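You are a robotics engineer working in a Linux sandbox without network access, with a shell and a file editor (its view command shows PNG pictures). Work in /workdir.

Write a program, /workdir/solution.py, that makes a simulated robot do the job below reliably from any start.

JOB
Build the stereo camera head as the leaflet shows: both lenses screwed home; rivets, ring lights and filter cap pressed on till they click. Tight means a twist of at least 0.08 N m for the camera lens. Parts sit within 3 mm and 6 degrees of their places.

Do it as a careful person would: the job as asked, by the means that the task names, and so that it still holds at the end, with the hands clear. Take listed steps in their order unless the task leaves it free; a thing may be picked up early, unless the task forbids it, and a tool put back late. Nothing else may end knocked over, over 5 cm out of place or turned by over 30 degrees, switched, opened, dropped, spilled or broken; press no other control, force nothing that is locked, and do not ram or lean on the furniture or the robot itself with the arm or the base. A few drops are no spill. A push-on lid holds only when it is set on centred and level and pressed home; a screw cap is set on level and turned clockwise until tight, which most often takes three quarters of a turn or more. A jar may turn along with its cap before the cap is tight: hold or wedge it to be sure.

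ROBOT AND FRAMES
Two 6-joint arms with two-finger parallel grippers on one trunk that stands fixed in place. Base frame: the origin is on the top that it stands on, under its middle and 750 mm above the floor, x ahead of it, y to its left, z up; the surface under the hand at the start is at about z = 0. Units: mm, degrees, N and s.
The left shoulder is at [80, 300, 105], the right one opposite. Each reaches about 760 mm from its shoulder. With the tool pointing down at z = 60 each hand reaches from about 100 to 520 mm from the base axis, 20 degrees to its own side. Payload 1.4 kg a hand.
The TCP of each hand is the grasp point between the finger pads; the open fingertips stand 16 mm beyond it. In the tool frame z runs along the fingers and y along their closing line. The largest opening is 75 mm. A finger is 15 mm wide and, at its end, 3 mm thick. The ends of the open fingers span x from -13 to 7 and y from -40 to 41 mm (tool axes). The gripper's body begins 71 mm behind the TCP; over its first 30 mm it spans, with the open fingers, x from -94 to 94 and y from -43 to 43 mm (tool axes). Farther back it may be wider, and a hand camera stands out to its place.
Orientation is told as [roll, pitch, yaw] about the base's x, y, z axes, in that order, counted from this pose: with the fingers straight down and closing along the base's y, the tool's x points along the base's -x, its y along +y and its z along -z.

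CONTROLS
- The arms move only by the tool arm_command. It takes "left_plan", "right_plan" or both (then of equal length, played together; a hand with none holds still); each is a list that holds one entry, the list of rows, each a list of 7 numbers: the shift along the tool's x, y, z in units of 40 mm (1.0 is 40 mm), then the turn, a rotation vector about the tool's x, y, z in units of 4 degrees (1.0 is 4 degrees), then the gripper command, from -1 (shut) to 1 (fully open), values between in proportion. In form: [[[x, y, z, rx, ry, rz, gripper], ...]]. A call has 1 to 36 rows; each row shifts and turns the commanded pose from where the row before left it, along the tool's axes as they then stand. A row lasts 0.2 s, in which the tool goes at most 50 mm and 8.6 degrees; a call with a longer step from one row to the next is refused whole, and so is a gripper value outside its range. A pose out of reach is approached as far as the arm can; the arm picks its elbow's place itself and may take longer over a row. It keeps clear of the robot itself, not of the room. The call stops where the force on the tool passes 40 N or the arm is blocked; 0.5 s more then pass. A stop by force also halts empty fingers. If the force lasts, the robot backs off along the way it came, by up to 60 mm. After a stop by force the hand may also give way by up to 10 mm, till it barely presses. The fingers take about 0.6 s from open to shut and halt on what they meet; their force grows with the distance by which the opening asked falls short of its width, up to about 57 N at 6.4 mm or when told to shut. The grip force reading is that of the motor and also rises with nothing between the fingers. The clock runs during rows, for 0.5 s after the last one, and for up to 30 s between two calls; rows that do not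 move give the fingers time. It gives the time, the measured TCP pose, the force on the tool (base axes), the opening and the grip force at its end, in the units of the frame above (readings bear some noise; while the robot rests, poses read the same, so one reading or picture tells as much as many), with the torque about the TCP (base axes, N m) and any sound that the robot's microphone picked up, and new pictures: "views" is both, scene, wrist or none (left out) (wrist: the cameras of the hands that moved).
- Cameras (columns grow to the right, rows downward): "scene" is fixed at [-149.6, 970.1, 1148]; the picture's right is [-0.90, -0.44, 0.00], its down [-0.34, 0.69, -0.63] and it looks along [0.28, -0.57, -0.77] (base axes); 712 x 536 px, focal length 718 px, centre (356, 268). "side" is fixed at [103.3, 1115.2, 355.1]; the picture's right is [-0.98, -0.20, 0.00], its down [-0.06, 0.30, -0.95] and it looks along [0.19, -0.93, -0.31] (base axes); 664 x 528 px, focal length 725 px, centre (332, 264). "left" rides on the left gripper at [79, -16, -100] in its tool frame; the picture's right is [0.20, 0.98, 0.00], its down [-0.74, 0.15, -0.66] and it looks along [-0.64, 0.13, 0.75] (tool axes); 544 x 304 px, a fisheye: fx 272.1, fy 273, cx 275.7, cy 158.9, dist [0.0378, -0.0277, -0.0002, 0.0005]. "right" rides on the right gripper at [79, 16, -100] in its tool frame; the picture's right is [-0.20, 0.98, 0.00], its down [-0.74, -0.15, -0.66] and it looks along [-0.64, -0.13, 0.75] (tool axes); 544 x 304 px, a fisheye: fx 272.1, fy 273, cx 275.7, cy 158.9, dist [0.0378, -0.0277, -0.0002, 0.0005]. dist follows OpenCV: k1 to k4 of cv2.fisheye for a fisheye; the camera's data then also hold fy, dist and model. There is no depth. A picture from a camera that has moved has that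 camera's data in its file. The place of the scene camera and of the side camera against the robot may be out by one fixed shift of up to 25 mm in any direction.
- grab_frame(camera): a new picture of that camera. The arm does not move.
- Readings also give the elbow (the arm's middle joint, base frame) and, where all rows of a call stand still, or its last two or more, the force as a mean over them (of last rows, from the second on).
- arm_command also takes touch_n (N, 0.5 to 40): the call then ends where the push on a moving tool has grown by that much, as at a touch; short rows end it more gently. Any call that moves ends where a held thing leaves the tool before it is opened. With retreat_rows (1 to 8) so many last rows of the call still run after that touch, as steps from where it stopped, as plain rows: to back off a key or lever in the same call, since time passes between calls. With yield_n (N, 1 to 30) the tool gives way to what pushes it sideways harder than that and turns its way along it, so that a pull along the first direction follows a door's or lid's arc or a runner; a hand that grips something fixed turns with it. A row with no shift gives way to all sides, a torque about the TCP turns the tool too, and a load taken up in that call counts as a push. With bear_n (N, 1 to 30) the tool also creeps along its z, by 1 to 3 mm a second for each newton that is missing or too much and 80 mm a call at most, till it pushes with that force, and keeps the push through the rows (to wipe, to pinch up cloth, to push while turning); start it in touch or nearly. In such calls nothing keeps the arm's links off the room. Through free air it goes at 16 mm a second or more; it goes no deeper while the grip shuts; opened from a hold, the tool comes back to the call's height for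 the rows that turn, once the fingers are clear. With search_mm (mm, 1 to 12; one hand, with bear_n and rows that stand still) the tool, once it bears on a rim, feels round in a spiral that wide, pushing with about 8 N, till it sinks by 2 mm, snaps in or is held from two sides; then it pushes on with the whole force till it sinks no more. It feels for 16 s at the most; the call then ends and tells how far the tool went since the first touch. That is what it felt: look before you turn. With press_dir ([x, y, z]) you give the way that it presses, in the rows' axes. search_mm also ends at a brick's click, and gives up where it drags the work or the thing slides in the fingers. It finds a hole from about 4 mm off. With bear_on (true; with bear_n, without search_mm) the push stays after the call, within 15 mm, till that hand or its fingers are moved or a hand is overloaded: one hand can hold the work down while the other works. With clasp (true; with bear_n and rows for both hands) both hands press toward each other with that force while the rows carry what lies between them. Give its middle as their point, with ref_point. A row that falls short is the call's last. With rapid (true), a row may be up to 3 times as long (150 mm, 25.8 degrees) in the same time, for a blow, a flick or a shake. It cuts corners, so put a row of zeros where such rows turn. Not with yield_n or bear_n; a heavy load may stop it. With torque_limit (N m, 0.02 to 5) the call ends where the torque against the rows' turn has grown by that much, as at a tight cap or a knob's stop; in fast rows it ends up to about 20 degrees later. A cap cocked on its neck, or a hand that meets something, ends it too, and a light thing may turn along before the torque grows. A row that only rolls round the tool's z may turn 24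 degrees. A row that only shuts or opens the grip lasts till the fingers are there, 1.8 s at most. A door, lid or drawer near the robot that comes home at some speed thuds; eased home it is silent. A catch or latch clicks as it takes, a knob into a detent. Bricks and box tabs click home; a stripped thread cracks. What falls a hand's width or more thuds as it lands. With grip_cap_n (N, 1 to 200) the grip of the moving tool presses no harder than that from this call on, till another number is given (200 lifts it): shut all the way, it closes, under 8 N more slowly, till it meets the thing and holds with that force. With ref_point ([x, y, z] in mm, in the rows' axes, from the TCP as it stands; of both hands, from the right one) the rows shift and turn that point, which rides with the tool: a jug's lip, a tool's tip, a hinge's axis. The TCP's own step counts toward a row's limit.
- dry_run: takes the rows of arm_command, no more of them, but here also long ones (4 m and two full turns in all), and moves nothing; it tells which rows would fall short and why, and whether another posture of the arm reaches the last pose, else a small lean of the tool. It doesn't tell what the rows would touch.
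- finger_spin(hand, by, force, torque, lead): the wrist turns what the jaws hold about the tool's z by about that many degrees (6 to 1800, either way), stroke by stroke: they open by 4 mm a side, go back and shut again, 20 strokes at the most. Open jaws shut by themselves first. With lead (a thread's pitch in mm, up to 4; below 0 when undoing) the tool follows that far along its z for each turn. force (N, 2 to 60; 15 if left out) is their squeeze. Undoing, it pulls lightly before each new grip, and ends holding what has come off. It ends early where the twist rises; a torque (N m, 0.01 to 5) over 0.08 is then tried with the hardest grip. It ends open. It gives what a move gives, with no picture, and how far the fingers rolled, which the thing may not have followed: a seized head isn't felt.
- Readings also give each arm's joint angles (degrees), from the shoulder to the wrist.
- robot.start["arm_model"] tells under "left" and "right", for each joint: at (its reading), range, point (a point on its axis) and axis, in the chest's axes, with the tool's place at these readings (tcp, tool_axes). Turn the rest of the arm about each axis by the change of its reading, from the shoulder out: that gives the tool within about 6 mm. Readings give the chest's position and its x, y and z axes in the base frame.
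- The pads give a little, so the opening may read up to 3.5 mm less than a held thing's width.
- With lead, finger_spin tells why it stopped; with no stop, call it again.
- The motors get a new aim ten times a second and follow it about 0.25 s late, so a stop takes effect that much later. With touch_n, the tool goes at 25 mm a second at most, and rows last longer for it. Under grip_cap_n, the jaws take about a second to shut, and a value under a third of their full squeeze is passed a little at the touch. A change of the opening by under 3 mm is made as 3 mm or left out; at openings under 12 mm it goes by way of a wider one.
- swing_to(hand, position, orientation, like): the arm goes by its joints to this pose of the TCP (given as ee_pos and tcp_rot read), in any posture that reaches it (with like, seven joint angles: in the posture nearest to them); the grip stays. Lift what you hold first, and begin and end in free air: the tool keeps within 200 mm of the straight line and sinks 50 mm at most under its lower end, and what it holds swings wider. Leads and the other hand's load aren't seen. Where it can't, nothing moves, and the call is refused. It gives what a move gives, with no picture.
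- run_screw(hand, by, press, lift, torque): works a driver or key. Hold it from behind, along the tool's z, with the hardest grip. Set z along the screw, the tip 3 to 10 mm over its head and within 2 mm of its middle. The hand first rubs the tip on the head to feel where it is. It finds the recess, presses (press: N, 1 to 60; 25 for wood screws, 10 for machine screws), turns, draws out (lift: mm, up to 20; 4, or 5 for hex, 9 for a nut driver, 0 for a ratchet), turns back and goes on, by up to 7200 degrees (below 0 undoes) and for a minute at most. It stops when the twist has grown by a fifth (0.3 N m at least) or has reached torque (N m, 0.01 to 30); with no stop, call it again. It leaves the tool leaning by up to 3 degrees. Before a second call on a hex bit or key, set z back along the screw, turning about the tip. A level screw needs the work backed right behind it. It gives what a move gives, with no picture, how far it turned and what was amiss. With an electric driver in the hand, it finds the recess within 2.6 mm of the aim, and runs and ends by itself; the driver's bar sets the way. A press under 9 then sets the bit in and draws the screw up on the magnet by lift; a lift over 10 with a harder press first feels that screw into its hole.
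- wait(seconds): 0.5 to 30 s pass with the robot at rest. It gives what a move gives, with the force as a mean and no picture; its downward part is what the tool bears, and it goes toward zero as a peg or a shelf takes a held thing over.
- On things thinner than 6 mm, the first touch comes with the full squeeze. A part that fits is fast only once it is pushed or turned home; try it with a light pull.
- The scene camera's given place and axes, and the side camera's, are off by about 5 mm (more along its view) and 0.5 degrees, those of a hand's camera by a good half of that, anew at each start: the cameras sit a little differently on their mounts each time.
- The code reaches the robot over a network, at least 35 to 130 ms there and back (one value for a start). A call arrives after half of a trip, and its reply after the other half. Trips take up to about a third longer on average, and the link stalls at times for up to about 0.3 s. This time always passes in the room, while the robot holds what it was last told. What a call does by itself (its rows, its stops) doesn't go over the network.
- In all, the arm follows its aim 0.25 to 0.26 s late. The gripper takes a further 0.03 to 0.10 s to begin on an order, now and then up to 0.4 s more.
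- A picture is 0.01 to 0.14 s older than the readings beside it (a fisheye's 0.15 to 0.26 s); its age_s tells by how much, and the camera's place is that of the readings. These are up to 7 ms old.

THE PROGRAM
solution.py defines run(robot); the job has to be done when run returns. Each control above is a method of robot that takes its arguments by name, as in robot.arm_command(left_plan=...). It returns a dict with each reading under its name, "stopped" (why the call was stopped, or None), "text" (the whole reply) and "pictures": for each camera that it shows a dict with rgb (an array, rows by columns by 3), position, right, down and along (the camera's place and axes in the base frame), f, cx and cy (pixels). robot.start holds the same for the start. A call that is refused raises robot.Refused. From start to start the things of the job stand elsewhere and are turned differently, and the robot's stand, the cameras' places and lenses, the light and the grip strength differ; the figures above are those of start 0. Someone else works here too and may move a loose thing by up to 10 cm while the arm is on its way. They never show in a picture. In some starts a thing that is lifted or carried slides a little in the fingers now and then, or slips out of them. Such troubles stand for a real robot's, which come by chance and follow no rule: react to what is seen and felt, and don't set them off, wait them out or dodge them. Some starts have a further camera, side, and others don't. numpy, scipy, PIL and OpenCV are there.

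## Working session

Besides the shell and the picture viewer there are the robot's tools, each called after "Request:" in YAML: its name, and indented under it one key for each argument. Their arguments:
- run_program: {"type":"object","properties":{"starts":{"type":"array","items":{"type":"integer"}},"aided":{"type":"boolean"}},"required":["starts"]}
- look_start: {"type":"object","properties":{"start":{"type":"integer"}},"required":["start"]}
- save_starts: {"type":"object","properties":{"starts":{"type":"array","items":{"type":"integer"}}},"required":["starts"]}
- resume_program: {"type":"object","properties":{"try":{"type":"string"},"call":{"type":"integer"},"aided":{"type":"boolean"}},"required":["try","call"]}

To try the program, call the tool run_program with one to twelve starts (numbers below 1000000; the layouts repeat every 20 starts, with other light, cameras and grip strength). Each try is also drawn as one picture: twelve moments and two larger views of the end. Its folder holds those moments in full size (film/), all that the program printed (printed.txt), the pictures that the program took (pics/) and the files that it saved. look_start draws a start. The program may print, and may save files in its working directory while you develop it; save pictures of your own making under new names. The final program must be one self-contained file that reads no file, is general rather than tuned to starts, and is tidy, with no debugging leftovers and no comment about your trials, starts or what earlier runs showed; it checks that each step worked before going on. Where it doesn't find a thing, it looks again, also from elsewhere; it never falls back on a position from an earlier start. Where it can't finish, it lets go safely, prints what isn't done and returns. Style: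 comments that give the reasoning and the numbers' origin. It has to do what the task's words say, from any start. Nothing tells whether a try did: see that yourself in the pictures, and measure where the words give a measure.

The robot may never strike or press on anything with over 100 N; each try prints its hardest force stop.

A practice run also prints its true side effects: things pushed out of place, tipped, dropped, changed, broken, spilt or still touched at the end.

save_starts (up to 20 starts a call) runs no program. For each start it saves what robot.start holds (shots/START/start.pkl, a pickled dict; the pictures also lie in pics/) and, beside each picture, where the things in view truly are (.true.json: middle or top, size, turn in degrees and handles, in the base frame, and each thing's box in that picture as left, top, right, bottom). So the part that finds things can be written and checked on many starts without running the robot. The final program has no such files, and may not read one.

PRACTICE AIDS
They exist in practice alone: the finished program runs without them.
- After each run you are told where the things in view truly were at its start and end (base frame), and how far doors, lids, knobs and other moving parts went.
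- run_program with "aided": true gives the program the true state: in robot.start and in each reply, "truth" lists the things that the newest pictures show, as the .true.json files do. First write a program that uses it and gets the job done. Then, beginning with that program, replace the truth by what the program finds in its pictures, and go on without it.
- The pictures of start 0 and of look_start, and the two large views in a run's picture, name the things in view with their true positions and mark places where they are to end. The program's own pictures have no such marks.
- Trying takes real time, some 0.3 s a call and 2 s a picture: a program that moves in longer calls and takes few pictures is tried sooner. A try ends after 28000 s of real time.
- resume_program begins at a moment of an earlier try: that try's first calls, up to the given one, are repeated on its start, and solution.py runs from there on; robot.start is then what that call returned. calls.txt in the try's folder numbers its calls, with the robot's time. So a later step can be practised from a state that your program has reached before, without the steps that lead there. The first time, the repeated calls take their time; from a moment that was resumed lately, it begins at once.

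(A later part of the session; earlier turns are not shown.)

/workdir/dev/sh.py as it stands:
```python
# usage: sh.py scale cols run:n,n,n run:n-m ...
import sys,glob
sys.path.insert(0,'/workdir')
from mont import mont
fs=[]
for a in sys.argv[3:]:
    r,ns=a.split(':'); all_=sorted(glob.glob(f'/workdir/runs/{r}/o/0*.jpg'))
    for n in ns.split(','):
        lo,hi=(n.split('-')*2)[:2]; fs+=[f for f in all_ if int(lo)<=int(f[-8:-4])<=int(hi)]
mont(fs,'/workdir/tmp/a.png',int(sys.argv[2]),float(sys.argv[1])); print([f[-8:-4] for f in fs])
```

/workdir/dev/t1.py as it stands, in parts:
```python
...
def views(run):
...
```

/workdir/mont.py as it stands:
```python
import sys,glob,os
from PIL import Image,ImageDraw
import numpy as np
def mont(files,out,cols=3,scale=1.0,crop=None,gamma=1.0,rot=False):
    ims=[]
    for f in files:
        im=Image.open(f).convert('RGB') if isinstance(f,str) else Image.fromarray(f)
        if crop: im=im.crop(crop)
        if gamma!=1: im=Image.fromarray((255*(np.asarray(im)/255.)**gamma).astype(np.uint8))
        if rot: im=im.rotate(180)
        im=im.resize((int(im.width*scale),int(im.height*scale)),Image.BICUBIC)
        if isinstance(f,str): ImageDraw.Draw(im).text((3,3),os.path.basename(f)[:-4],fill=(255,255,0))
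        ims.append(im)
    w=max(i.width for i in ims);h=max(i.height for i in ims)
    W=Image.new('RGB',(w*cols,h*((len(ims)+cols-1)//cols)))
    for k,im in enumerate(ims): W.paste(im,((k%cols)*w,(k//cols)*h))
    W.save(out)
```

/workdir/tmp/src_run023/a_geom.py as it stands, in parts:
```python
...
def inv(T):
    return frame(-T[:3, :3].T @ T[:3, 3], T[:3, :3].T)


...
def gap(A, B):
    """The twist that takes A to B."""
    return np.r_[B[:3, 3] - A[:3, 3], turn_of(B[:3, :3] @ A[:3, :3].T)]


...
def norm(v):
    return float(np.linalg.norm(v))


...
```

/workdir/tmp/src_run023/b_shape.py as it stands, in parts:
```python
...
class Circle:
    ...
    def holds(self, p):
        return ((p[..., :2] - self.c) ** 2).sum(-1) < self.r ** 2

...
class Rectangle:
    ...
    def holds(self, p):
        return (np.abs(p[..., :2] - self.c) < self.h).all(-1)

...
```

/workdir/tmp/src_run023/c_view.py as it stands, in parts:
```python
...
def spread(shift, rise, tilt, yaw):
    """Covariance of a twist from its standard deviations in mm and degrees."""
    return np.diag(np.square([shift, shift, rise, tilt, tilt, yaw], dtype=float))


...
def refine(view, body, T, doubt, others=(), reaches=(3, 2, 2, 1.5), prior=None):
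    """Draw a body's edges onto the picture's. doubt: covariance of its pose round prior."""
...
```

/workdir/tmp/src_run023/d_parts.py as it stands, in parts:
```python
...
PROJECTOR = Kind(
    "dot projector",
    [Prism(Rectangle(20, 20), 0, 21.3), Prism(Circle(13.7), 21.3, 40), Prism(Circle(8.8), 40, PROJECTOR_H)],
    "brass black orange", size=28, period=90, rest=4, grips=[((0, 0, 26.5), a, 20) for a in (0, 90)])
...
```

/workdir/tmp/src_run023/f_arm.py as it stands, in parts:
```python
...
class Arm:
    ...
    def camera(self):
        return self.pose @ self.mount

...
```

```bash
cd /workdir && grep -B1 -E 'FOUND|LOST' runs/023_start21/log.txt | grep -v '^--' | grep -E 'rivet' | cut -c1-150;  awk '$1>=385 && $1<=425' runs/023_start21/log.txt | grep -v -E '      \. |housing share' | cut -c1-150 | head -90
```

```text
  37    56     rivet share 0.87 n 33 tint 0.94 0.97 [-0.01 -0.19  0.68 -0.12  0.23 -0.04]
  37    56 FOUND rivet [ 209.1  -150.3     6.06] 0.00 0.08
  37    56     rivet share 0.86 n 19 tint 0.77 0.95 [ 1.43  0.99  0.27 -0.1   0.07 -0.02]
  37    56 FOUND rivet [ 208.6  -201.1     6.03] 0.00 0.05
 397   654     rivet share 0.72 n 21 tint 0.44 0.95 [-0.15 -2.27  0.04  0.02 -0.04 -0.  ]
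 397   654 FOUND rivet [388.56 -64.9    6.01] -0.00 0.03
 411   674       . rivet share 0.92 n 34 [90.52 31.82 29.74] 45.00
 411   674 LOST rivet [395.35 -64.67   3.59]
 421   690     rivet share 0.64 n 23 tint 0.46 0.95 [-1.04  1.84  0.02 -0.01 -0.02 -0.  ]
 421   690 FOUND rivet [428.54 -77.37   6.01] 0.00 0.01
 424   695     rivet share 0.42 n 33 tint 0.62 0.69 [ 3.75  5.    0.43  0.22 -0.11 -0.04]
 424   695 LOST rivet [428.54 -77.37   6.01]
 434   711     rivet share 0.59 n 24 tint 0.51 0.95 [-0.42  1.3  -0.01  0.02  0.06  0.  ]
 434   711 FOUND rivet [427.92 -77.26   6.  ] -0.00 0.06
 455   743     rivet share 0.30 n 34 tint 0.78 0.02 [ 1.07  1.05 -3.22 -0.68  0.25  1.92]
 455   743 LOST rivet [460.6  -48.3    5.88]
 385   634     ring light share 0.88 n 91 tint 0.89 0.97 [-0.09 -0.47  0.42 -0.26  0.11 -0.05]
 385   634     ring light share 0.87 n 92 tint 0.87 0.97 [ 0.49  0.19  0.1  -0.15  0.22  0.13]
 385   634     filter cap share 0.92 n 37 tint 0.95 0.96 [-0.02  0.11  0.22 -0.06  0.07  0.01]
 385   634     lens share 0.83 n 105 tint 0.79 0.95 [ 0.03 -0.24  0.16 -0.07  0.24  0.02]
 385   634     lens share 0.80 n 105 tint 0.83 0.88 [ 0.03 -0.05 -0.21 -0.1   0.15  0.  ]
 385   634     rivet share 0.00 n 0 tint 0.30 0.00 [0. 0. 0. 0. 0. 0.]
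 388   639     ring light share 0.86 n 91 tint 0.80 0.97 [-0.1  -0.02  0.81 -0.16 -0.07  0.04]
 388   639     lens share 0.84 n 106 tint 0.74 0.55 [-0.15  0.08  0.08 -0.07 -0.08 -0.02]
 388   639     rivet share 0.00 n 0 tint 0.30 0.00 [0. 0. 0. 0. 0. 0.]
 388   639     rivet share 0.00 n 0 tint 0.11 0.01 [ 0.71  1.35  0.26 -0.03 -0.09 -0.  ]
 391   643     lens share 0.86 n 105 tint 0.80 0.96 [ 0.22  0.32 -0.27 -0.09  0.09  0.06]
 391   643     rivet share 0.00 n 0 tint 0.30 0.00 [0. 0. 0. 0. 0. 0.]
 394   648     rivet share 0.00 n 0 tint 0.30 0.00 [0. 0. 0. 0. 0. 0.]
 397   654     ring light share 0.87 n 91 tint 0.78 0.97 [ 0.13  0.16 -0.02 -0.12  0.04  0.06]
 397   654     ring light share 0.82 n 69 tint 0.84 0.96 [ 0.18  0.1  -0.01 -0.07  0.1   0.05]
 397   654     lens share 0.82 n 40 tint 0.74 0.92 [-0.01 -0.03 -0.01  0.02  0.03  0.  ]
 397   654     rivet share 0.00 n 0 tint 0.30 0.00 [0. 0. 0. 0. 0. 0.]
 397   654     rivet share 0.72 n 21 tint 0.44 0.95 [-0.15 -2.27  0.04  0.02 -0.04 -0.  ]
 397   654 FOUND rivet [388.56 -64.9    6.01] -0.00 0.03
 397   654 grasp rivet 74.38 0 80.00 0.03
 400   658     rivet share 0.45 n 33 tint 0.63 0.66 [ 7.14  0.29 -0.57 -0.03 -0.18  0.  ]
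 402   660     rivet share 0.49 n 33 tint 0.63 0.67 [ 2.   -0.88 -0.99 -0.07  0.07  0.01]
 405   666     rivet share 0.44 n 33 tint 0.77 0.01 [-0.47 -0.54  0.15  0.07 -0.01 -0.01]
 405   666 at grasp [ 0.11  3.52 -8.01  0.24 -0.05 -0.41]
 405   666 SETBACK the fingers don't get round the rivet
 406   668 grasp rivet 101.73 0 40.00 0.07
 409   672     rivet share 0.46 n 33 tint 0.67 0.01 [ 5.35 -1.16  2.06  0.06 -0.46  0.02]
 411   674     rivet share 0.33 n 33 tint 0.69 0.02 [ 1.75  2.84  2.41 -0.08 -0.16  0.04]
 411   674 LOST rivet [395.35 -64.67   3.59]
 411   674 SETBACK the rivet isn't where it was
 415   679     ring light share 0.86 n 91 tint 0.68 0.97 [ 0.25  0.27  0.38 -0.2   0.03  0.12]
 415   679     ring light share 0.86 n 74 tint 0.83 0.96 [ 0.1   0.09  0.32 -0.22  0.13  0.05]
 415   679     lens share 0.83 n 46 tint 0.72 0.86 [ 0.01 -0.   -0.04  0.03 -0.01 -0.  ]
 415   679     rivet share 0.00 n 0 tint 0.30 0.00 [0. 0. 0. 0. 0. 0.]
 418   684     rivet share 0.00 n 0 tint 0.30 0.00 [0. 0. 0. 0. 0. 0.]
 418   684     rivet share 0.00 n 0 tint 0.30 0.00 [0. 0. 0. 0. 0. 0.]
 418   684     rivet share 0.00 n 0 tint 0.07 0.03 [0. 0. 0. 0. 0. 0.]
 418   684     rivet share 0.00 n 0 tint 0.30 0.00 [0. 0. 0. 0. 0. 0.]
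 418   684     rivet share 0.52 n 34 tint 0.60 0.97 [ 3.36  2.29 -0.07  0.03  0.    0.  ]
 421   690     ring light share 0.87 n 90 tint 0.69 0.97 [-0.66 -0.58  0.44 -0.09  0.11 -0.14]
 421   690     ring light share 0.84 n 91 tint 0.69 0.97 [-0.   -0.06  0.15 -0.1   0.04  0.  ]
 421   690     filter cap share 0.83 n 10 tint 0.91 0.91 [ 0.02  0.04 -0.12 -0.02  0.05 -0.  ]
 421   690     lens share 0.79 n 42 tint 0.69 0.65 [-0.04  0.03  0.01  0.07 -0.06 -0.  ]
 421   690     lens share 0.85 n 83 tint 0.61 0.48 [-0.01 -0.11 -0.05 -0.    0.01  0.01]
 421   690     rivet share 0.00 n 0 tint 0.30 0.00 [0. 0. 0. 0. 0. 0.]
 421   690     rivet share 0.64 n 23 tint 0.46 0.95 [-1.04  1.84  0.02 -0.01 -0.02 -0.  ]
 421   690 FOUND rivet [428.54 -77.37   6.01] 0.00 0.01
 421   690 grasp rivet 116.62 0 80.00 0.01
 424   695     rivet share 0.42 n 33 tint 0.62 0.69 [ 3.75  5.    0.43  0.22 -0.11 -0.04]
 424   695 LOST rivet [428.54 -77.37   6.01]
 424   695 SETBACK the rivet isn't where it was
```

```bash
cd /workdir && awk '$1>=255 && $1<=300' runs/023_start28/log.txt | cut -c1-160 | grep -v -E '      \. (sensor|lens m)' | tail -60; python dev/sh.py 0.6 2 023_start28:286-300
```

```text
 259   399 hover 0.11 [ 0.4  -0.63  0.93  0.29  0.01 -0.04]
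 260   401 dipped [ 0.21 -1.58 -0.32 -0.07  0.5   0.04] [0.6, -0.23, 1.45]
 263   406     housing share 0.71 n 457 tint 0.77 0.91 [ 0.14  0.1   0.16 -0.15  0.09  0.04]
 263   406       . housing share 0.80 n 230 [212.3  -51.78   1.24] 31.25
 263   406     dot projector share 0.63 n 58 tint 0.55 0.91 [-0.08  0.01 -0.54  0.06 -0.08 -0.06]
 263   406 hover 0.15 [ 0.47 -0.07  2.5  -0.11  0.   -0.09]
 264   408 dipped [-0.48  0.49 -2.46  0.24  0.77 -0.09] [-0.11, 0.2, 0.87]
 265   410 sunk 16.80 [-1.26 -0.6   4.68 -0.36  0.99  0.4 ] level 22.94 [1.81, -0.74, 4.78]
 266   410     housing share 0.73 n 432 tint 0.82 0.91 [ 0.07 -0.59 -0.73 -0.16 -0.07 -0.06]
 266   410       . housing share 0.82 n 222 [212.31 -52.03   1.23] 31.22
 266   410     dot projector share 0.61 n 58 tint 0.54 0.88 [-0.17  0.06 -0.79  0.24  0.06 -0.29]
 266   410 seen [-1.2   0.09  4.94 -0.14  1.15  0.15]
 270   418     housing share 0.71 n 441 tint 0.77 0.91 [ 0.41  0.51  0.2  -0.15  0.05  0.01]
 270   418       . housing share 0.80 n 221 [212.35 -51.89   1.23] 31.27
 270   418     dot projector share 0.63 n 58 tint 0.56 0.89 [-0.08  0.03 -0.62  0.02  0.1  -0.19]
 270   418 hover 0.71 [-0.05 -0.97  0.25  0.26  0.12  0.07]
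 272   422     housing share 0.72 n 452 tint 0.81 0.91 [-0.05 -0.1   0.23 -0.12  0.08  0.02]
 272   422       . housing share 0.79 n 231 [212.35 -51.88   1.24] 31.28
 272   422     dot projector share 0.65 n 58 tint 0.56 0.88 [-0.05  0.03 -0.48  0.02  0.1  -0.13]
 272   422 hover 0.47 [-0.23 -0.15  1.95 -0.03 -0.02 -0.33]
 273   424 dipped [-0.19 -0.73 -1.56  0.06  0.71  0.03] [-0.16, -0.39, 0.91]
 274   426 sunk 16.80 [-1.51 -2.03  5.8  -0.67  1.31  0.48] level 24.05 [1.54, -0.02, 5.2]
 275   426     housing share 0.73 n 442 tint 0.82 0.91 [-0.72 -0.34 -0.41 -0.02 -0.   -0.32]
 275   426       . housing share 0.80 n 223 [212.04 -52.03   1.23] 31.12
 275   426     dot projector share 0.65 n 56 tint 0.54 0.95 [-0.32  0.17 -1.31  0.39  0.47 -0.41]
 275   426 seen [-0.95 -1.51  5.53 -0.43  1.64  0.44]
 277   429     housing share 0.70 n 447 tint 0.78 0.91 [ 0.97  0.55  0.34 -0.11  0.14  0.19]
 277   429       . housing share 0.79 n 225 [212.2  -51.92   1.24] 31.14
 277   429     dot projector share 0.66 n 56 tint 0.55 0.92 [-0.12  0.04 -0.86 -0.08  0.17 -0.17]
 277   429 hover 0.90 [ 0.24 -0.95  0.77 -0.14 -0.03 -0.23]
 279   432     housing share 0.71 n 443 tint 0.80 0.91 [ 0.45  0.38  0.02 -0.08  0.13  0.08]
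 279   432       . housing share 0.79 n 224 [212.33 -51.82   1.24] 31.17
 279   432     dot projector share 0.67 n 56 tint 0.56 0.93 [-0.08  0.04 -0.77 -0.03  0.09 -0.13]
 279   432 hover 0.38 [ 0.37 -0.42  0.83  0.09  0.12 -0.02]
 280   434 dipped [-0.54  0.91 -4.17  0.81  0.75  0.02] [-0.54, 0.25, -0.11]
 281   436 sunk 16.80 [-1.09 -0.66  3.62 -0.05  1.06  0.31] level 21.89 [1.71, -0.66, 1.73]
 282   436     housing share 0.71 n 440 tint 0.81 0.91 [ 0.24 -0.32  0.12 -0.14 -0.03  0.02]
 282   436       . housing share 0.79 n 224 [212.34 -52.     1.25] 31.19
 282   436     dot projector share 0.70 n 56 tint 0.54 0.95 [-0.19  0.17 -1.11  0.39  0.35 -0.37]
 282   436 seen [-1.11 -0.06  3.06  0.29  1.35  0.01]
 286   445     housing share 0.72 n 449 tint 0.82 0.91 [-0.07  0.56  0.12 -0.09  0.05 -0.04]
 286   445       . housing share 0.80 n 234 [212.36 -51.82   1.25] 31.19
 286   445     dot projector share 0.69 n 56 tint 0.56 0.95 [-0.02  0.07 -0.74 -0.03 -0.09 -0.08]
 286   445 hover 0.58 [-0.47  0.77  0.48  0.2   0.21  0.24]
 288   448     housing share 0.71 n 450 tint 0.82 0.91 [ 0.19 -0.14 -0.24 -0.05  0.07 -0.03]
 288   448       . housing share 0.78 n 230 [212.36 -51.88   1.24] 31.19
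 288   448     dot projector share 0.71 n 56 tint 0.55 0.95 [-0.03  0.07 -0.58  0.06  0.01 -0.06]
 288   448 hover 0.35 [-0.51  0.09  1.6   0.19  0.17  0.07]
 289   450 dipped [-0.86  1.13 -4.19  0.78  0.85  0.25] [-0.43, 0.48, -0.53]
 290   452 sunk 16.80 [-1.23  0.19  2.43 -0.24  1.08  0.35] level 20.70 [1.39, -0.43, 3.27]
 291   452     housing share 0.72 n 441 tint 0.82 0.91 [ 0.07  0.32 -0.15 -0.1  -0.01 -0.11]
 291   452       . housing share 0.80 n 225 [212.39 -51.71   1.24] 31.12
 291   452     dot projector share 0.66 n 45 tint 0.54 0.95 [-0.    0.13 -0.82  0.08  0.01  0.09]
 291   452 seen [-1.12  0.07  2.27 -0.19  1.12  0.5 ]
 295   457     housing share 0.66 n 589 tint 0.78 0.91 [-0.49  0.79  0.64  0.15  0.19 -0.01]
 295   457       . housing share 0.68 n 289 [212.3  -51.49   1.25] 31.14
 295   457     dot projector share 0.28 n 51 tint 0.89 0.95 [-2.84 -1.78 -0.17  0.45 -0.68 -0.65]
 295   457 PLACED dot projector False [ 0.  0.  0. -0. -0.  0.] 18.30
 295   457 LOST dot projector [212.75 -51.32  19.55]
 295   457 SETBACK the dot projector doesn't sit right
['0286', '0288', '0291', '0295']
```

View /workdir/tmp/a.png

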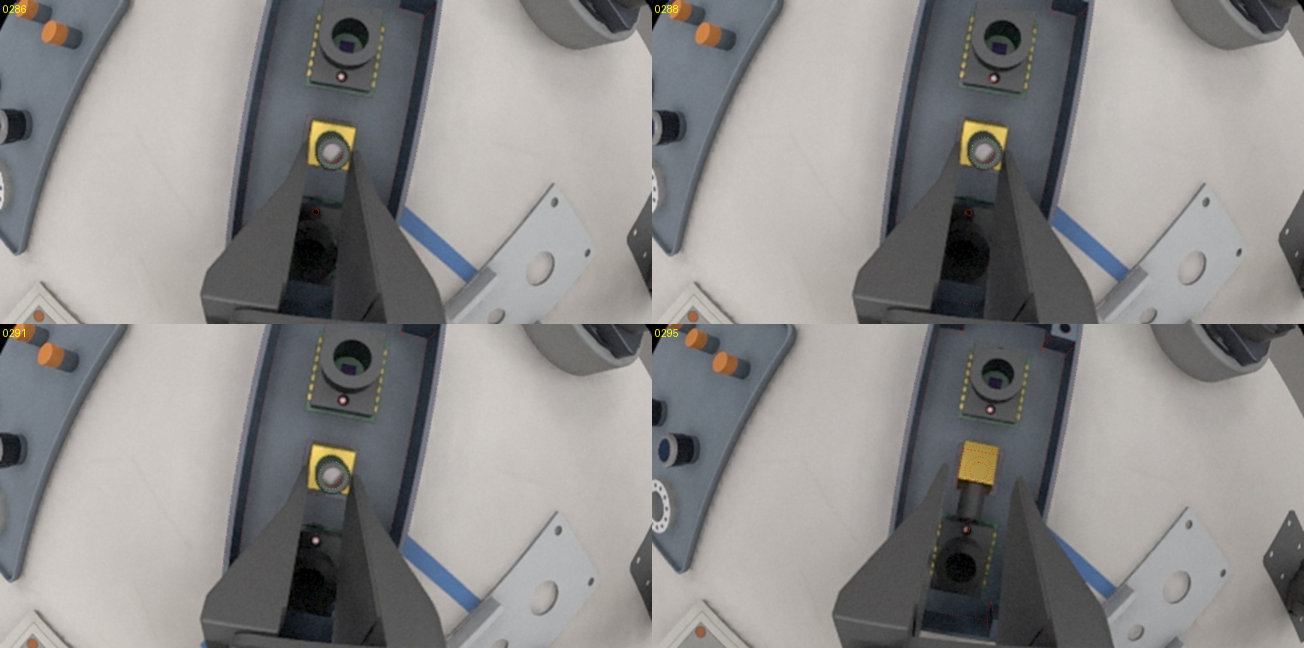

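```bash
cd /workdir && cat dev/zo.py dev/raw.py dev/t1.py dev/common.py; ls runs/023_start28/pics | head -5; grep -v ' share ' runs/023_start28/log.txt | awk '$1>=225 && $1<=260' | cut -c1-150
```

```text
# usage: zo.py scale cols x0,y0,x1,y1 run:n,n ...   zoomed crops with the believed outlines
import sys; args=sys.argv[1:]; sys.argv=sys.argv[:1]
exec(open('/workdir/dev/t1.py').read().split("if __name__")[0])
sc=float(args[0]); x0,y0,x1,y1=map(int,args[2].split(',')); ims=[]
for a in args[3:]:
    r,ns=a.split(':'); V={n:(v,d) for n,v,d in views(r)}
    for n in ns.split(','):
        lo,hi=(n.split('-')*2)[:2]
        for k,(v,d) in V.items():
            if int(lo)<=k<=int(hi):
                im=cv2.resize((255*(v.rgb[y0:y1,x0:x1]/255)**0.5).astype(np.uint8),None,fx=sc,fy=sc,interpolation=cv2.INTER_CUBIC)
                for name,T,held,_ in d['things']:
                    others=[(K[b].body,P) for b,P,_,_ in d['things'] if P is not T and norm(P[:3,3]-T[:3,3])<160]
                    p,tg,w=v.outline(K[name].body if held else K[name].stowed,T,others)
                    if len(p):
                        u=((v.project(apply(T,p[:,1::2].reshape(-1,3)))-[x0,y0]+0.5)*sc-0.5).round().astype(int)
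                        for q in u: cv2.circle(im,(int(q[0]),int(q[1])),1,(0,255,0) if held else (255,0,0),-1)
                cv2.putText(im,str(k),(3,14),0,0.5,(255,255,0)); ims.append(im)
mont(ims,'/workdir/tmp/a.png',int(args[1]))
# usage: raw.py scale cols x0,y0,x1,y1 run:n,n ...   raw (brightened) crops of the pictures behind overlay numbers
import sys; args=sys.argv[1:]; sys.argv=sys.argv[:1]
exec(open('/workdir/dev/t1.py').read().split("if __name__")[0])
sc=float(args[0]); x0,y0,x1,y1=map(int,args[2].split(',')); ims=[]
for a in args[3:]:
    r,ns=a.split(':'); V={n:v for n,v,d in views(r)}
    for n in ns.split(','):
        lo,hi=(n.split('-')*2)[:2]
        for k in V:
            if int(lo)<=k<=int(hi): ims.append(cv2.resize((255*(V[k].rgb[y0:y1,x0:x1]/255)**0.55).astype(np.uint8),None,fx=sc,fy=sc,interpolation=cv2.INTER_CUBIC))
mont(ims,'/workdir/tmp/a.png',int(args[1]))
exec(open('/workdir/dev/common.py').read())
K={k.name:k for k,_ in KIT}
def views(run):
    calls=[int(l.split()[0]) for l in open(f'runs/{run}/calls.txt') if 'grab_frame' in l]
    pics=sorted((x for x in glob.glob(f'runs/{run}/pics/*.png') if not os.path.basename(x).startswith('000')),key=lambda x:int(os.path.basename(x).split('_')[0]))
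    M=dict(zip(calls[-len(pics):],pics))
    for f in sorted(glob.glob(f'runs/{run}/o/0*.pkl')):
        d=pickle.load(open(f,'rb')); n=int(os.path.basename(f)[:4])
        g=[M[n]] if n in M else []
        if not g: continue
        v=View(loadpic(g[0]),d['camera']); v.blind[256:]=True; v.mask(Fingers(d['width'],0.8).hulls,inv(d['mount'])); v.white=d['white']
        yield n,v,d
if __name__=='__main__':
  res={}
  for run in sys.argv[1:]:
    for n,v,d in views(run):
        for name,T,held,_ in d['things']:
            k=K[name]; others=[(K[a].body,P) for a,P,_,_ in d['things'] if P is not T and norm(P[:3,3]-T[:3,3])<160]
            if norm(T[:3,3]-v.camera[:3,3])>260+1.5*k.size: continue
            f=refine(v,k.body,T,spread(.5,.5,.5,.5),others)
            if f.share<0.55 or f.count<10: continue
            a,b,c=tint(v,k,f.pose[None],others); res.setdefault(name,[]).append((a[0],b[0],c[0],f.share,f.count))
  for name,r in res.items():
    r=np.array(r); print(name,len(r)); print('  on',np.percentile(r[:,0],[0,5,25,50]),' apart',np.percentile(r[:,1],[0,5,25,50]),'share',np.percentile(r[:,3],[5,25,50]),'n',np.percentile(r[:,4],[0,5,25,50]))
import glob,json,os,pickle,sys,time
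import numpy as np
from PIL import Image
np.set_printoptions(precision=2,suppress=True,linewidth=220)
sys.path.insert(0,'/workdir')
from mont import mont
for _f in sorted(glob.glob('/workdir/src/*.py')): exec(compile(open(_f).read(),_f,'exec'))
def loadpic(png):
    p=json.load(open(png[:-4]+'.json')); p['rgb']=np.asarray(Image.open(png).convert('RGB')); return p
def overlay(view,items,s=3,crop=None,gamma=0.65,pad=25):
    im=(255*(view.rgb/255)**gamma).astype(np.uint8)
    im=cv2.resize(im,None,fx=s,fy=s,interpolation=cv2.INTER_CUBIC); allu=[]
    for it in items:
        body,T=it[:2]; col=it[2] if len(it)>2 else (255,0,0)
        p,t,w=view.outline(body,T,[i[:2] for i in items if i[0] is not body or i[1] is not T])
        if not len(p): continue
        uv,n=view.traces(T,p,t); allu.append(uv.reshape(-1,2))
        for u in uv[:,1::2].reshape(-1,2):
            x,y=((u+0.5)*s-0.5).round().astype(int); im[y,x]=col
            if s>=3: im[y,min(x+1,im.shape[1]-1)]=col; im[min(y+1,im.shape[0]-1),x]=col
    if crop=='auto' and allu:
        u=np.concatenate(allu); crop=(*np.maximum(u.min(0)-pad,0),*(u.max(0)+pad))
    if crop is not None and crop!='auto':
        c=[int(v*s) for v in crop]; im=im[c[1]:c[3],c[0]:c[2]]
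    return np.ascontiguousarray(im)
def mount0(h):
    s=1 if h=='left' else -1
    R=np.c_[[0.203*s,0.979,0],[-0.739,0.153*s,-0.657],[-0.643,0.133*s,0.754]]
    return frame([78.7,-16.2*s,-100],Rotation.from_matrix(R).as_matrix())
def rpose(r,h):
    return frame(r[h+'_ee_pos'],Rotation.from_euler('xyz',r[h+'_tcp_rot'],degrees=True).as_matrix()@FINGERS_DOWN)
def logviews(run,h):
    log=pickle.load(open(f'/workdir/runs/{run}/log.pkl','rb')); E=[e['r'] for e in log if h in e['r'].get('pictures',{})]
    r=[r for r in E if r[h+'_grip_width']>70]
    Ms=[]
    for x in r[:5]:
        v=View(x['pictures'][h],mount0(h)); f=search(v,Fingers(x[h+'_grip_width']),np.eye(4),np.diag(np.square([2.5,2.5,2.5,.3,.3,.3]))); Ms.append((f.share,f.pose))
    M=inv(max(Ms,key=lambda a:a[0])[1])@mount0(h)
    out=[]
    for x in E:
        v=View(x['pictures'][h],rpose(x,h)@M); v.mask(Fingers(x[h+"_grip_width"],0.8).hulls,inv(M)); v.blind[256:]=True; v.r=x; v.M=M; out.append(v)
    return out,[(round(a,2),gap(np.eye(4),b)) for a,b in Ms]
def camdoubt(view,T,mm=5,deg=2.5):
    # object twist caused by tool error about the TCP
    tcp=(view.camera@inv(view.M))[:3,3]; d=T[:3,3]-tcp
    A=np.eye(6); A[:3,3:]=-np.array([[0,-d[2],d[1]],[d[2],0,-d[0]],[-d[1],d[0],0]])*np.pi/180
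    return A@spread(mm,mm,deg,deg)@A.T
def truth(run,name):
    s=int(run.split('start')[1])%20; T={}
    for f in glob.glob(f'/workdir/shots/{s}/pics/*.true.json'):
        for t in json.load(open(f))['things']:
            if t['name']==name: T[tuple(t['centre'])]=flat(*t['centre'][:2],t['foot_top_z'][0],t['yaw'])
    return list(T.values())
def bundle(make,D,free,items,rounds=(3,2,2,1.5),sig=3.0):
    """items: [view,T,doubt,prior,others]"""
    D=dict(D); D0=dict(D)
    for reach in rounds:
        B=make(D); Bp=[make({**D,k:D[k]+1e-3}) for k in free]
        H=np.eye(len(free))/sig**2; g=np.array([D0[k]-D[k] for k in free])/sig**2; shares=[]
        for it in items:
            v,T,doubt,prior,others=it
            f=refine(v,B,T,doubt,others,prior=prior,reaches=(reach,reach)); it[1]=T=f.pose; shares.append(f.share)
            p,t,w=v.outline(B,T,others)
            if len(p)<8: continue
            uv,n=v.traces(T,p,t); o,s=nearest_steps(v,uv,n,reach)
            Jp=np.einsum('nk,nkj->nj',n.mean(1),pixel_slopes(v,T,p.mean(1))); Jd=[]
            eye=(inv(T)@v.camera)[:3,3]
            for b in Bp:
                p2=b.seen_from(eye)[0]; d=np.linalg.norm(p[:,None,1]-p2[None,:,1],axis=-1); k=d.argmin(1)
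                Jd.append(np.where(d.min(1)<0.01,((v.project(apply(T,p2[k]))-uv)*n).sum(-1).mean(1)/1e-3,0))
            Jd=np.array(Jd).T; W=w*s**2/(s**2+16)/0.25/(1+(o/(0.7*reach))**2)**2
            S=np.linalg.inv(doubt); Hpp=Jp.T@(Jp*W[:,None])+S; Hdp=Jd.T@(Jp*W[:,None]); gp=Jp.T@(W*o)+S@gap(T,prior)
            H+=Jd.T@(Jd*W[:,None])-Hdp@np.linalg.solve(Hpp,Hdp.T); g+=Jd.T@(W*o)-Hdp@np.linalg.solve(Hpp,gp)
        d=np.linalg.solve(H,g); sd=np.sqrt(np.diag(np.linalg.inv(H)))
        for k,x in zip(free,d): D[k]+=x
    print(' '.join(f'{k}={D[k]:.2f}({s:.2f})' for k,s in zip(free,sd)),'share %.2f'%np.mean(shares))
    return D
def plots(panels,cols,out='/workdir/tmp/a.png',w=260,h=200):
    """panels: list of (title,[(x,y,colour)])"""
    ims=[]
    for title,sets in panels:
        im=np.full((h,w,3),255,np.uint8); X=np.concatenate([np.ravel(s[0]) for s in sets]); Y=np.concatenate([np.ravel(s[1]) for s in sets])
        for x,y,c in sets:
            for a,b in zip(np.ravel(x),np.ravel(y)): cv2.circle(im,(int(8+(a-X.min())/(np.ptp(X)+1e-9)*(w-16)),int(h-8-(b-Y.min())/(np.ptp(Y)+1e-9)*(h-30))),2,c,-1)
        cv2.putText(im,'%s x%.1f..%.1f y%.2f..%.2f'%(title,X.min(),X.max(),Y.min(),Y.max()),(3,12),0,0.36,(0,0,0)); im[-1]=im[:,-1]=0; ims.append(im)
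    mont(ims,out,cols)
000_left.json
000_left.png
000_right.json
000_right.png
000_scene.json
 225   343 hover 2.73 [-2.42 -1.37  2.4  -0.36 -0.2  -0.34]
 227   346 hover 0.58 [-0.15  0.01  3.37 -0.13  0.08 -0.04]
 228   348 dipped [-0.2   0.68 -3.91  1.12  0.54 -0.03] [0.01, 1.35, -0.51]
 229   350 sunk 27.05 [ 0.32 -0.57  1.2   0.34  0.26  0.37] level 29.76 [0.05, -2.09, 3.0]
 230   350 seen [-0.58 -0.32  0.99  0.34  0.66  0.25]
 234   355 PLACED lens mount True [-0.01 -0.17  0.29  0.14  0.1   0.94] 28.84
 234   355 STATE before 4 wall 453.00 cpu 24.32
 234   355 grasp dot projector 17.79 0 3.54 0.57
 241   367 at grasp [-0.09 -1.    0.52 -0.07  0.13  0.03]
 242   369 gripped 18.90 55.10
 244   370     stray 0.32 [  7.98   0.97 -12.37   4.62 -25.85   0.8 ]
 244   370 in hand [  0.96 -12.74  36.94] 29.11
 244   370 seat cost 127.28 29.98
 247   377 STATE over 4 wall 476.36 cpu 25.43
 251   386 hover 1.05 [-0.79 -0.46  2.16  0.   -0.09 -0.17]
 253   389 hover 0.44 [ 0.27 -0.59  1.05  0.17 -0.31 -0.26]
 254   391 dipped [-0.22 -0.53 -0.41 -0.15  0.44 -0.17] [0.0, 0.52, 1.69]
 256   394 hover 0.29 [ 0.47 -0.11  2.23  0.08  0.04  0.12]
 257   396 dipped [-0.24 -0.45 -0.42 -0.09  0.87  0.29] [-1.05, 0.49, 1.29]
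 259   399 hover 0.11 [ 0.4  -0.63  0.93  0.29  0.01 -0.04]
 260   401 dipped [ 0.21 -1.58 -0.32 -0.07  0.5   0.04] [0.6, -0.23, 1.45]
```

```bash
cd /workdir && python dev/zo.py 3 4 225,70,335,190 023_start28:241,244,247,253,266,282,291,295
```

```text
(no output)
```

View /workdir/tmp/a.png

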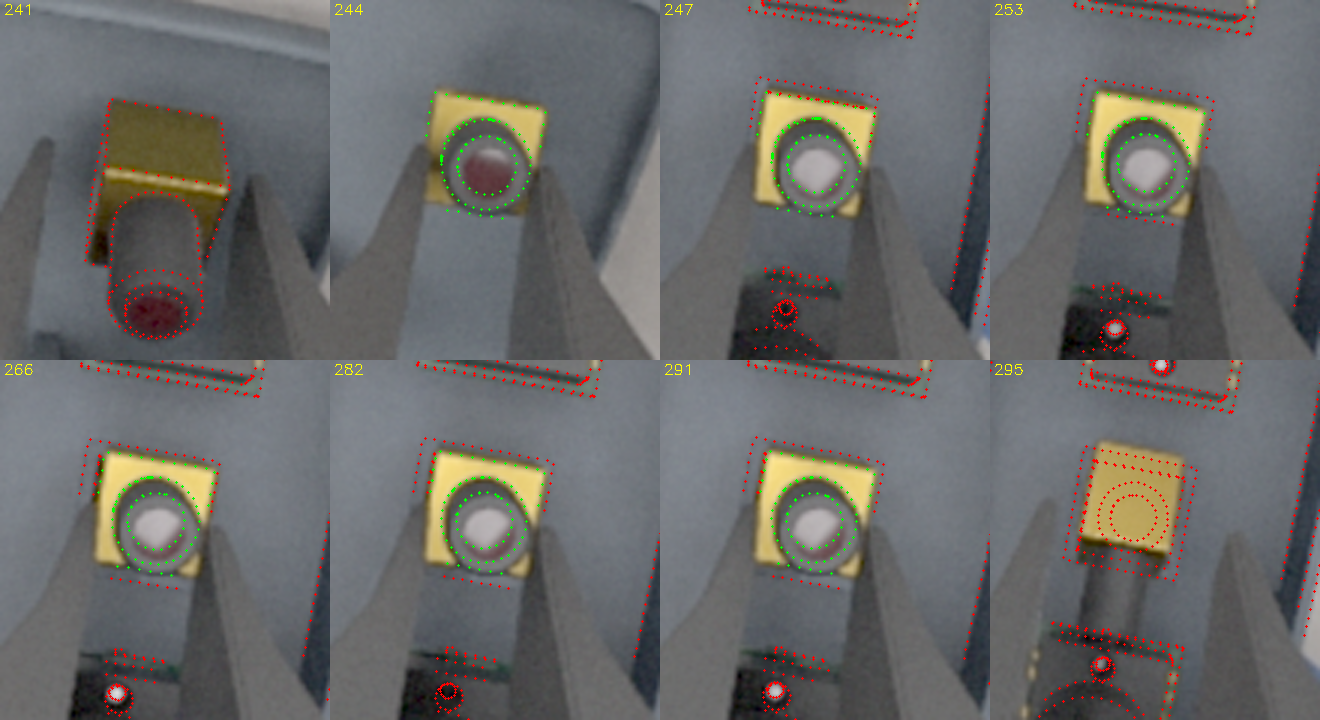

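```bash
cd /workdir && cat > /tmp/q.py <<'E'
import sys; sys.argv=sys.argv[:1]
exec(open('/workdir/dev/t1.py').read().split("if __name__")[0])
for n,v,d in views('023_start28'):
    if 236<=n<=295:
        T=[t[1] for t in d['things'] if t[0]=='dot projector'][0]; H=[t[1] for t in d['things'] if t[0]=='housing'][0]
        tool=v.camera@inv(d['mount']); L=inv(tool)@T
        f=refine(v,PROJECTOR.body,T,spread(10,10,10,10),reaches=(3,3,2,2,1.5,1.5))
        Lf=inv(tool)@f.pose
        print(n,'tcp z %.1f'%(tool[2,3]-H[2,3]),'w',d['width'],'in tool',L[:3,3],'foot %.1f'%(T[2,3]-H[2,3]),'free fit',Lf[:3,3],gap(T,f.pose),'%.2f'%f.share)
E
python /tmp/q.py; grep -E '^(24[1-9]|29[0-5]) ' runs/023_start28/calls.txt; ls runs/023_start28 runs/023_start28/film
```

```text
237 tcp z 79.4 w 33.9 in tool [-2.38 -3.99 76.73] foot 2.6 free fit [-3.53 -3.65 80.2 ] [ 1.04  0.41 -3.5   0.87  1.78  1.09] 0.68
239 tcp z 51.8 w 33.9 in tool [ 0.15 -2.58 49.18] foot 2.6 free fit [-0.22 -2.42 50.87] [ 0.34  0.18 -1.7   0.64  1.93  1.23] 0.64
241 tcp z 28.6 w 33.9 in tool [ 0.03  0.97 25.98] foot 2.7 free fit [ 0.58  1.49 25.86] [-0.58  0.49  0.13  1.19  1.57  2.2 ] 0.57
244 tcp z 56.0 w 18.6 in tool [-7.39  0.9  38.37] foot 17.5 free fit [-8.48  1.31 39.82] [ 1.03  0.48 -1.47  0.8  -0.53 -0.07] 0.64
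247 tcp z 80.6 w 18.6 in tool [-8.42  1.16 40.04] foot 41.9 free fit [-11.37   2.47  45.5 ] [-0.74  0.75 -6.26  1.25  0.75 -1.15] 0.74
251 tcp z 67.2 w 18.6 in tool [-8.75  1.25 40.53] foot 28.1 free fit [-12.     2.84  46.29] [-0.83  0.92 -6.69  1.59  0.88 -0.24] 0.69
253 tcp z 66.4 w 18.6 in tool [-8.92  1.29 40.78] foot 26.9 free fit [-12.11   2.84  46.46] [-0.8   0.9  -6.58  1.5   0.9  -0.34] 0.70
256 tcp z 67.8 w 18.6 in tool [-9.07  1.33 41.05] foot 28.1 free fit [-11.99   2.77  46.17] [-0.74  0.86 -5.96  1.45  0.77 -0.46] 0.69
259 tcp z 66.8 w 18.6 in tool [-9.17  1.35 41.25] foot 26.8 free fit [-12.09   2.8   46.26] [-0.7   0.91 -5.86  1.49  0.7  -0.37] 0.67
263 tcp z 68.5 w 18.6 in tool [-9.27  1.39 41.45] foot 28.4 free fit [-11.93   2.79  46.19] [-0.76  0.8  -5.51  1.35  0.89 -0.42] 0.67
266 tcp z 63.4 w 18.6 in tool [-9.39  1.49 41.79] foot 23.2 free fit [-11.98   2.84  46.33] [-0.8   0.78 -5.28  1.28  0.96 -0.04] 0.67
270 tcp z 66.9 w 18.6 in tool [-9.5   1.54 42.04] foot 26.1 free fit [-12.09   2.92  46.43] [-0.65  0.87 -5.17  1.36  0.88 -0.15] 0.68
272 tcp z 68.8 w 18.6 in tool [-9.58  1.58 42.22] foot 27.8 free fit [-11.9    2.79  46.16] [-0.55  0.73 -4.63  1.08  0.75  0.03] 0.68
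275 tcp z 65.0 w 18.6 in tool [-9.78  1.83 42.77] foot 23.8 free fit [-12.12   2.99  46.61] [-0.59  0.67 -4.56  1.06  0.63  0.34] 0.66
277 tcp z 68.6 w 18.6 in tool [-9.91  1.91 43.1 ] foot 26.7 free fit [-12.01   2.86  46.4 ] [-0.29  0.6  -3.97  0.86  0.44  0.34] 0.68
279 tcp z 69.0 w 18.6 in tool [-10.05   1.96  43.38] foot 26.7 free fit [-12.04   2.83  46.4 ] [-0.22  0.58 -3.67  0.78  0.28  0.4 ] 0.65
282 tcp z 63.8 w 18.6 in tool [-10.24   2.15  43.78] foot 21.4 free fit [-12.17   2.9   46.64] [-0.2   0.51 -3.48  0.59  0.07  0.75] 0.66
286 tcp z 69.4 w 18.6 in tool [-10.39   2.2   44.02] foot 26.4 free fit [-11.93   2.81  46.08] [-0.02  0.48 -2.6   0.6  -0.05  0.67] 0.65
288 tcp z 70.7 w 18.6 in tool [-10.5    2.25  44.19] foot 27.5 free fit [-11.96   2.88  46.3 ] [-0.11  0.44 -2.6   0.5   0.15  0.81] 0.66
291 tcp z 63.8 w 18.6 in tool [-10.7    2.34  44.41] foot 20.6 free fit [-12.01   2.8   46.4 ] [-0.13  0.26 -2.4   0.34  0.04  0.65] 0.67
295 tcp z 90.0 w 29.7 in tool [-26.87   3.04  67.96] foot 18.3 free fit [-24.3    2.8   75.25] [-4.85 -3.76 -4.7  -5.15  5.34 -1.04] 0.48
241 367.1 s grab_frame
242 368.6 s arm_command
243 370.4 s arm_command
244 370.5 s grab_frame
245 376.4 s arm_command
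246 377.1 s swing_to
247 377.2 s grab_frame
248 380.4 s arm_command
249 383.0 s arm_command
290 451.6 s arm_command
291 451.8 s grab_frame
292 453.8 s arm_command
293 455.0 s arm_command
294 456.6 s arm_command
295 456.7 s grab_frame
runs/023_start28:
calls.txt
film
film.png
log.txt
o
pics
printed.txt
solution.py

runs/023_start28/film:
00_0s.png
01_44s.png
02_96s.png
03_145s.png
04_230s.png
05_322s.png
06_500s.png
07_695s.png
08_860s.png
09_1008s.png
10_1241s.png
11_1407s.png
```

```bash
cd /workdir && cat > dev/held.py <<'E'
# usage: held.py runprefix : changes of the in-hand pose during each hold
import sys; args=sys.argv[1:]; sys.argv=sys.argv[:1]
exec(open('/workdir/dev/t1.py').read().split("if __name__")[0])
for pre in args:
  for r in sorted(glob.glob(f'runs/{pre}*')):
    last=None; holds=[]; prev=None
    for f in sorted(glob.glob(r+'/o/0*.pkl')):
        d=pickle.load(open(f,'rb')); n=int(os.path.basename(f)[:4]); tool=d['camera']@inv(d['mount'])
        h=[t for t in d['things'] if t[2]]
        if not h: last=None; prev=(d,tool); continue
        name,T=h[0][:2]; L=inv(tool)@T
        if last!=name:
            P=min((t[1] for t in prev[0]['things'] if t[0]==name),key=lambda P:norm(P[:3,3]-prev[1][:3,3]))
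            holds.append([name,n,inv(prev[1])@P,[]]); last=name
        holds[-1][3].append((n,L,d['width']))
    for name,n,L0,Ls in holds:
        G=np.array([gap(L0,L) for _,L,_ in Ls]); s=np.linalg.norm(G[:,[0,2]],axis=1); a=np.abs(G[:,4])
        if s.max()>2.5 or a.max()>3: k=int((s+a).argmax()); print(os.path.basename(r),name,n,Ls[k][0],G[k],'first',G[0][[0,2,4]],Ls[k][2])
E
python dev/held.py 023 022 017 016 015 014 013 012 010
```

```text
023_start22 face plate 248 267 [-0.31  0.25  5.6  -0.09 -1.46 -0.25] first [ 0.06 -0.17 -0.  ] 5.2
023_start28 dot projector 244 291 [-10.73   1.38  18.44  -4.89 -29.96  -0.89] first [ -7.42  12.39 -29.79] 18.6
016_start1 rivet 48 52 [-4.01 -0.23  5.43  0.77 -1.59  0.13] first [-3.64  5.07 -1.23] 13.5
016_start8 rivet 48 52 [-2.42  0.05  2.28  1.33 -2.6   1.31] first [-0.36 -0.46 -1.08] 13.4
015_start3 rivet 304 304 [-20.41 -21.38  16.4   -1.23  -2.     0.43] first [-20.41  16.4   -2.  ] 13.4
015_start3 rivet 320 320 [-20.03 -22.86  16.83  -0.86  -2.16   0.45] first [-20.03  16.83  -2.16] 13.4
015_start8 rivet 326 326 [-2.82  2.5  -0.29  0.08 -0.89 -0.15] first [-2.82 -0.29 -0.89] 13.7
014_start4 dot projector 230 256 [-1.95 -1.62  5.49  3.06  4.33  1.23] first [0.13 0.1  0.49] 19.0
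014_start9 dot projector 261 270 [-0.4  -1.63  3.32  0.65  4.83  0.57] first [-0.09 -0.18  0.46] 19.0
012_start4 sensor board 69 69 [-0.6   1.04 -1.07 -0.48 -3.75  0.74] first [-0.6  -1.07 -3.75] 43.0
010_start4 sensor board 38 40 [-20.87   0.7   -4.34  -0.58   1.59   5.63] first [ 0.22 -0.14 -0.1 ] 42.8
010_start4 lens mount 90 103 [ 3.68  1.23  2.45 -0.59 -0.23 -1.02] first [-0.44 -0.04 -0.39] 0.0
```

```bash
cd /workdir && for s in 20 22 23 24 25 26 27; do echo "== $s"; awk '/TRUTH/{l[n++]=$0} END{for(i=0;i<n;i++) print l[i]}' runs/023_start$s/log.txt | tail -16 | awk -v L=$(grep TRUTH runs/023_start$s/log.txt | tail -1 | awk '{print $1}') '$1==L' | cut -c18-110; done
```

```text
== 20
camera housing [ 0. -0. 21.] [0.0, 42.0] 0 58.00
dot projector [-0.5  0.8 39. ] [18.0, 60.0] 0 148.00
face plate [-1.4  0.3 52. ] [42.0, 62.0] 0 -122.00
sensor board [-49.9   0.6  28. ] [26.0, 29.0] 0 -123.00
lens mount [-50.8   0.1  42. ] [29.0, 55.0] 0 -123.00
sensor board [50.2  0.7 28. ] [26.0, 29.0] 0 -124.00
lens mount [49.4  0.2 42. ] [29.0, 55.0] 0 -123.00
push rivet [-91.2  32.7  44. ] [30.0, 59.0] 0 -46.00
push rivet [ 89.8 -32.3  44. ] [30.0, 59.0] 0 -77.00
push rivet [-90.8 -32.   44. ] [30.0, 59.0] 0 -48.00
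push rivet [90.3 32.9 44. ] [30.0, 59.0] 0 -46.00
camera lens [-50.8   0.1  65. ] [49.0, 81.0] 0 -109.00
camera lens [49.4  0.2 65. ] [49.0, 81.0] 0 -110.00
ring light [-50.8   0.1  52. ] [46.0, 58.0] 0 -109.00
ring light [49.4  0.2 52. ] [46.0, 58.0] 0 -109.00
filter cap [-0.5  0.8 54. ] [47.0, 62.0] 0 -109.00
== 22
camera housing [ 0.  0. 21.] [0.0, 42.0] 0 -151.00
dot projector [ 1.4  0.4 39. ] [18.0, 60.0] 0 120.00
face plate [ 0.5  0.9 52. ] [42.0, 62.0] 0 29.00
sensor board [49.7  1.  28. ] [26.0, 29.0] 0 -151.00
lens mount [50.6  0.5 42. ] [29.0, 55.0] 0 -152.00
sensor board [-50.6  -0.5  28. ] [26.0, 29.0] 0 -152.00
lens mount [-49.2  -0.1  42. ] [29.0, 55.0] 0 -151.00
push rivet [ 90.8 -32.1  44. ] [30.0, 59.0] 0 -64.00
push rivet [-90.   31.6  44. ] [30.0, 59.0] 0 -49.00
push rivet [90.5 33.3 44. ] [30.0, 59.0] 0 -48.00
push rivet [-89.6 -33.8  44. ] [30.0, 59.0] 0 -34.00
camera lens [50.6  0.5 65. ] [49.0, 81.0] 0 -110.00
camera lens [-49.2  -0.1  65. ] [49.0, 81.0] 0 -124.00
ring light [50.6  0.5 52. ] [46.0, 58.0] 0 -110.00
ring light [-49.2  -0.1  52. ] [46.0, 58.0] 0 -34.00
filter cap [ 1.4  0.4 54. ] [47.0, 62.0] 0 -49.00
== 23
camera housing [ 0. -0. 21.] [0.0, 42.0] 0 -159.00
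dot projector [ 0. -0. 39.] [18.0, 60.0] 0 -159.00
face plate [-0.4 -0.9 52. ] [42.0, 62.0] 0 -159.00
sensor board [50. -1. 28.] [26.0, 29.0] 0 -159.00
lens mount [-50.3   0.   42. ] [29.0, 55.0] 0 -161.00
sensor board [-50.3   0.   28. ] [26.0, 29.0] 0 -160.00
lens mount [50. -1. 42.] [29.0, 55.0] 0 -160.00
push rivet [ 90.3 -32.5  44. ] [30.0, 59.0] 0 -19.00
push rivet [-90.3  32.5  44. ] [30.0, 59.0] 0 -33.00
push rivet [90.7 32.7 44. ] [30.0, 59.0] 0 -15.00
push rivet [-90.7 -32.7  44. ] [30.0, 59.0] 0 0.00
camera lens [50. -1. 65.] [49.0, 81.0] 0 -31.00
camera lens [-50.3   0.   65. ] [49.0, 81.0] 0 14.00
ring light [49.  -0.6 52. ] [46.0, 58.0] 0 45.00
ring light [-50.7  -0.9  52. ] [46.0, 58.0] 0 -29.00
filter cap [ 0. -0. 54.] [47.0, 62.0] 0 0.00
== 24
camera housing [ 0.  0. 21.] [0.0, 42.0] 0 83.00
dot projector [-1.  -0.1 39. ] [18.0, 60.0] 0 83.00
face plate [ 0.  0. 52.] [42.0, 62.0] 0 83.00
sensor board [-50.4  -0.1  28. ] [26.0, 29.0] 0 -97.00
lens mount [-50.4  -0.1  42. ] [29.0, 55.0] 0 -99.00
sensor board [50.4  0.1 28. ] [26.0, 29.0] 0 -98.00
lens mount [50.4  0.1 42. ] [29.0, 55.0] 0 -98.00
push rivet [-90.7 -32.3  44. ] [30.0, 59.0] 0 -68.00
push rivet [ 90.6 -32.2  44. ] [30.0, 59.0] 0 -82.00
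push rivet [-90.6  32.2  44. ] [30.0, 59.0] 0 -39.00
push rivet [90.7 32.3 44. ] [30.0, 59.0] 0 6.00
camera lens [50.4  0.1 65. ] [49.0, 81.0] 0 -101.00
camera lens [-50.4  -0.1  65. ] [49.0, 81.0] 0 -102.00
ring light [50.4  0.1 52. ] [46.0, 58.0] 0 -100.00
ring light [-50.4  -0.1  52. ] [46.0, 58.0] 0 -100.00
filter cap [-1.  -0.1 54. ] [47.0, 62.0] 0 -99.00
== 25
camera housing [ 0.  0. 21.] [0.0, 42.0] 0 73.00
dot projector [ 0.  0. 39.] [18.0, 60.0] 0 73.00
face plate [-0.3  1.  52. ] [42.0, 62.0] 0 -108.00
sensor board [-49.3   0.6  28. ] [26.0, 29.0] 0 -107.00
lens mount [-49.3   0.6  42. ] [29.0, 55.0] 0 -109.00
sensor board [49.   0.4 28. ] [26.0, 29.0] 0 -109.00
lens mount [50.3 -0.3 42. ] [29.0, 55.0] 0 -108.00
push rivet [-89.9  34.2  44. ] [30.0, 59.0] 0 -66.00
push rivet [ 90.6 -33.   44. ] [30.0, 59.0] 0 -4.00
push rivet [-90.9 -30.9  44. ] [30.0, 59.0] 0 -80.00
push rivet [90.6 31.9 44. ] [30.0, 59.0] 0 9.00
camera lens [-49.3   0.6  65. ] [49.0, 81.0] 0 -113.00
camera lens [50.3 -0.3 65. ] [49.0, 81.0] 0 -112.00
ring light [-49.6   1.6  52. ] [46.0, 58.0] 0 -110.00
ring light [50.3 -0.3 52. ] [46.0, 58.0] 0 -111.00
filter cap [ 0.  0. 54.] [47.0, 62.0] 0 -111.00
== 26
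camera housing [ 0.  0. 21.] [0.0, 42.0] 0 20.00
dot projector [ 0.  0. 39.] [18.0, 60.0] 0 110.00
face plate [-0.9  0.3 52. ] [42.0, 62.0] 0 20.00
sensor board [-50.    0.1  28. ] [26.0, 29.0] 0 -161.00
lens mount [-50.9   0.4  42. ] [29.0, 55.0] 0 -162.00
sensor board [50.  -0.1 28. ] [26.0, 29.0] 0 -159.00
lens mount [49.   0.2 42. ] [29.0, 55.0] 0 -162.00
push rivet [-90.2  32.8  44. ] [30.0, 59.0] 0 -57.00
push rivet [ 90.2 -32.8  44. ] [30.0, 59.0] 0 -43.00
push rivet [-90.4 -32.   44. ] [30.0, 59.0] 0 -42.00
push rivet [90.4 32.  44. ] [30.0, 59.0] 0 -87.00
camera lens [-50.9   0.4  65. ] [49.0, 81.0] 0 -104.00
camera lens [49.   0.2 65. ] [49.0, 81.0] 0 -119.00
ring light [-50.9   0.4  52. ] [46.0, 58.0] 0 -102.00
ring light [49.   0.2 52. ] [46.0, 58.0] 0 -43.00
filter cap [ 0.  0. 54.] [47.0, 62.0] 0 -12.00
== 27
camera housing [ 0.  0. 21.] [0.0, 42.0] 0 76.00
dot projector [ 0.  0. 39.] [18.0, 60.0] 0 76.00
face plate [ 0.  0. 52.] [42.0, 62.0] 0 -104.00
sensor board [49.5 -0.  28. ] [26.0, 29.0] 0 -104.00
lens mount [49.5 -0.  42. ] [29.0, 55.0] 0 -106.00
sensor board [-50.4  -0.2  28. ] [26.0, 29.0] 0 -105.00
lens mount [-49.5   0.   42. ] [29.0, 55.0] 0 -104.00
push rivet [89.8 32.7 44. ] [30.0, 59.0] 0 -58.00
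push rivet [-90.7 -32.9  44. ] [30.0, 59.0] 0 -57.00
push rivet [ 90.4 -32.1  44. ] [30.0, 59.0] 0 -43.00
push rivet [-90.4  32.1  44. ] [30.0, 59.0] 0 -14.00
camera lens [49.5 -0.  65. ] [49.0, 81.0] 0 -106.00
camera lens [-49.5   0.   65. ] [49.0, 81.0] 0 -103.00
ring light [49.5 -0.  52. ] [46.0, 58.0] 0 -104.00
ring light [-50.4  -0.2  52. ] [46.0, 58.0] 0 -29.00
filter cap [ 0.  0. 54.] [47.0, 62.0] 0 -14.00
```

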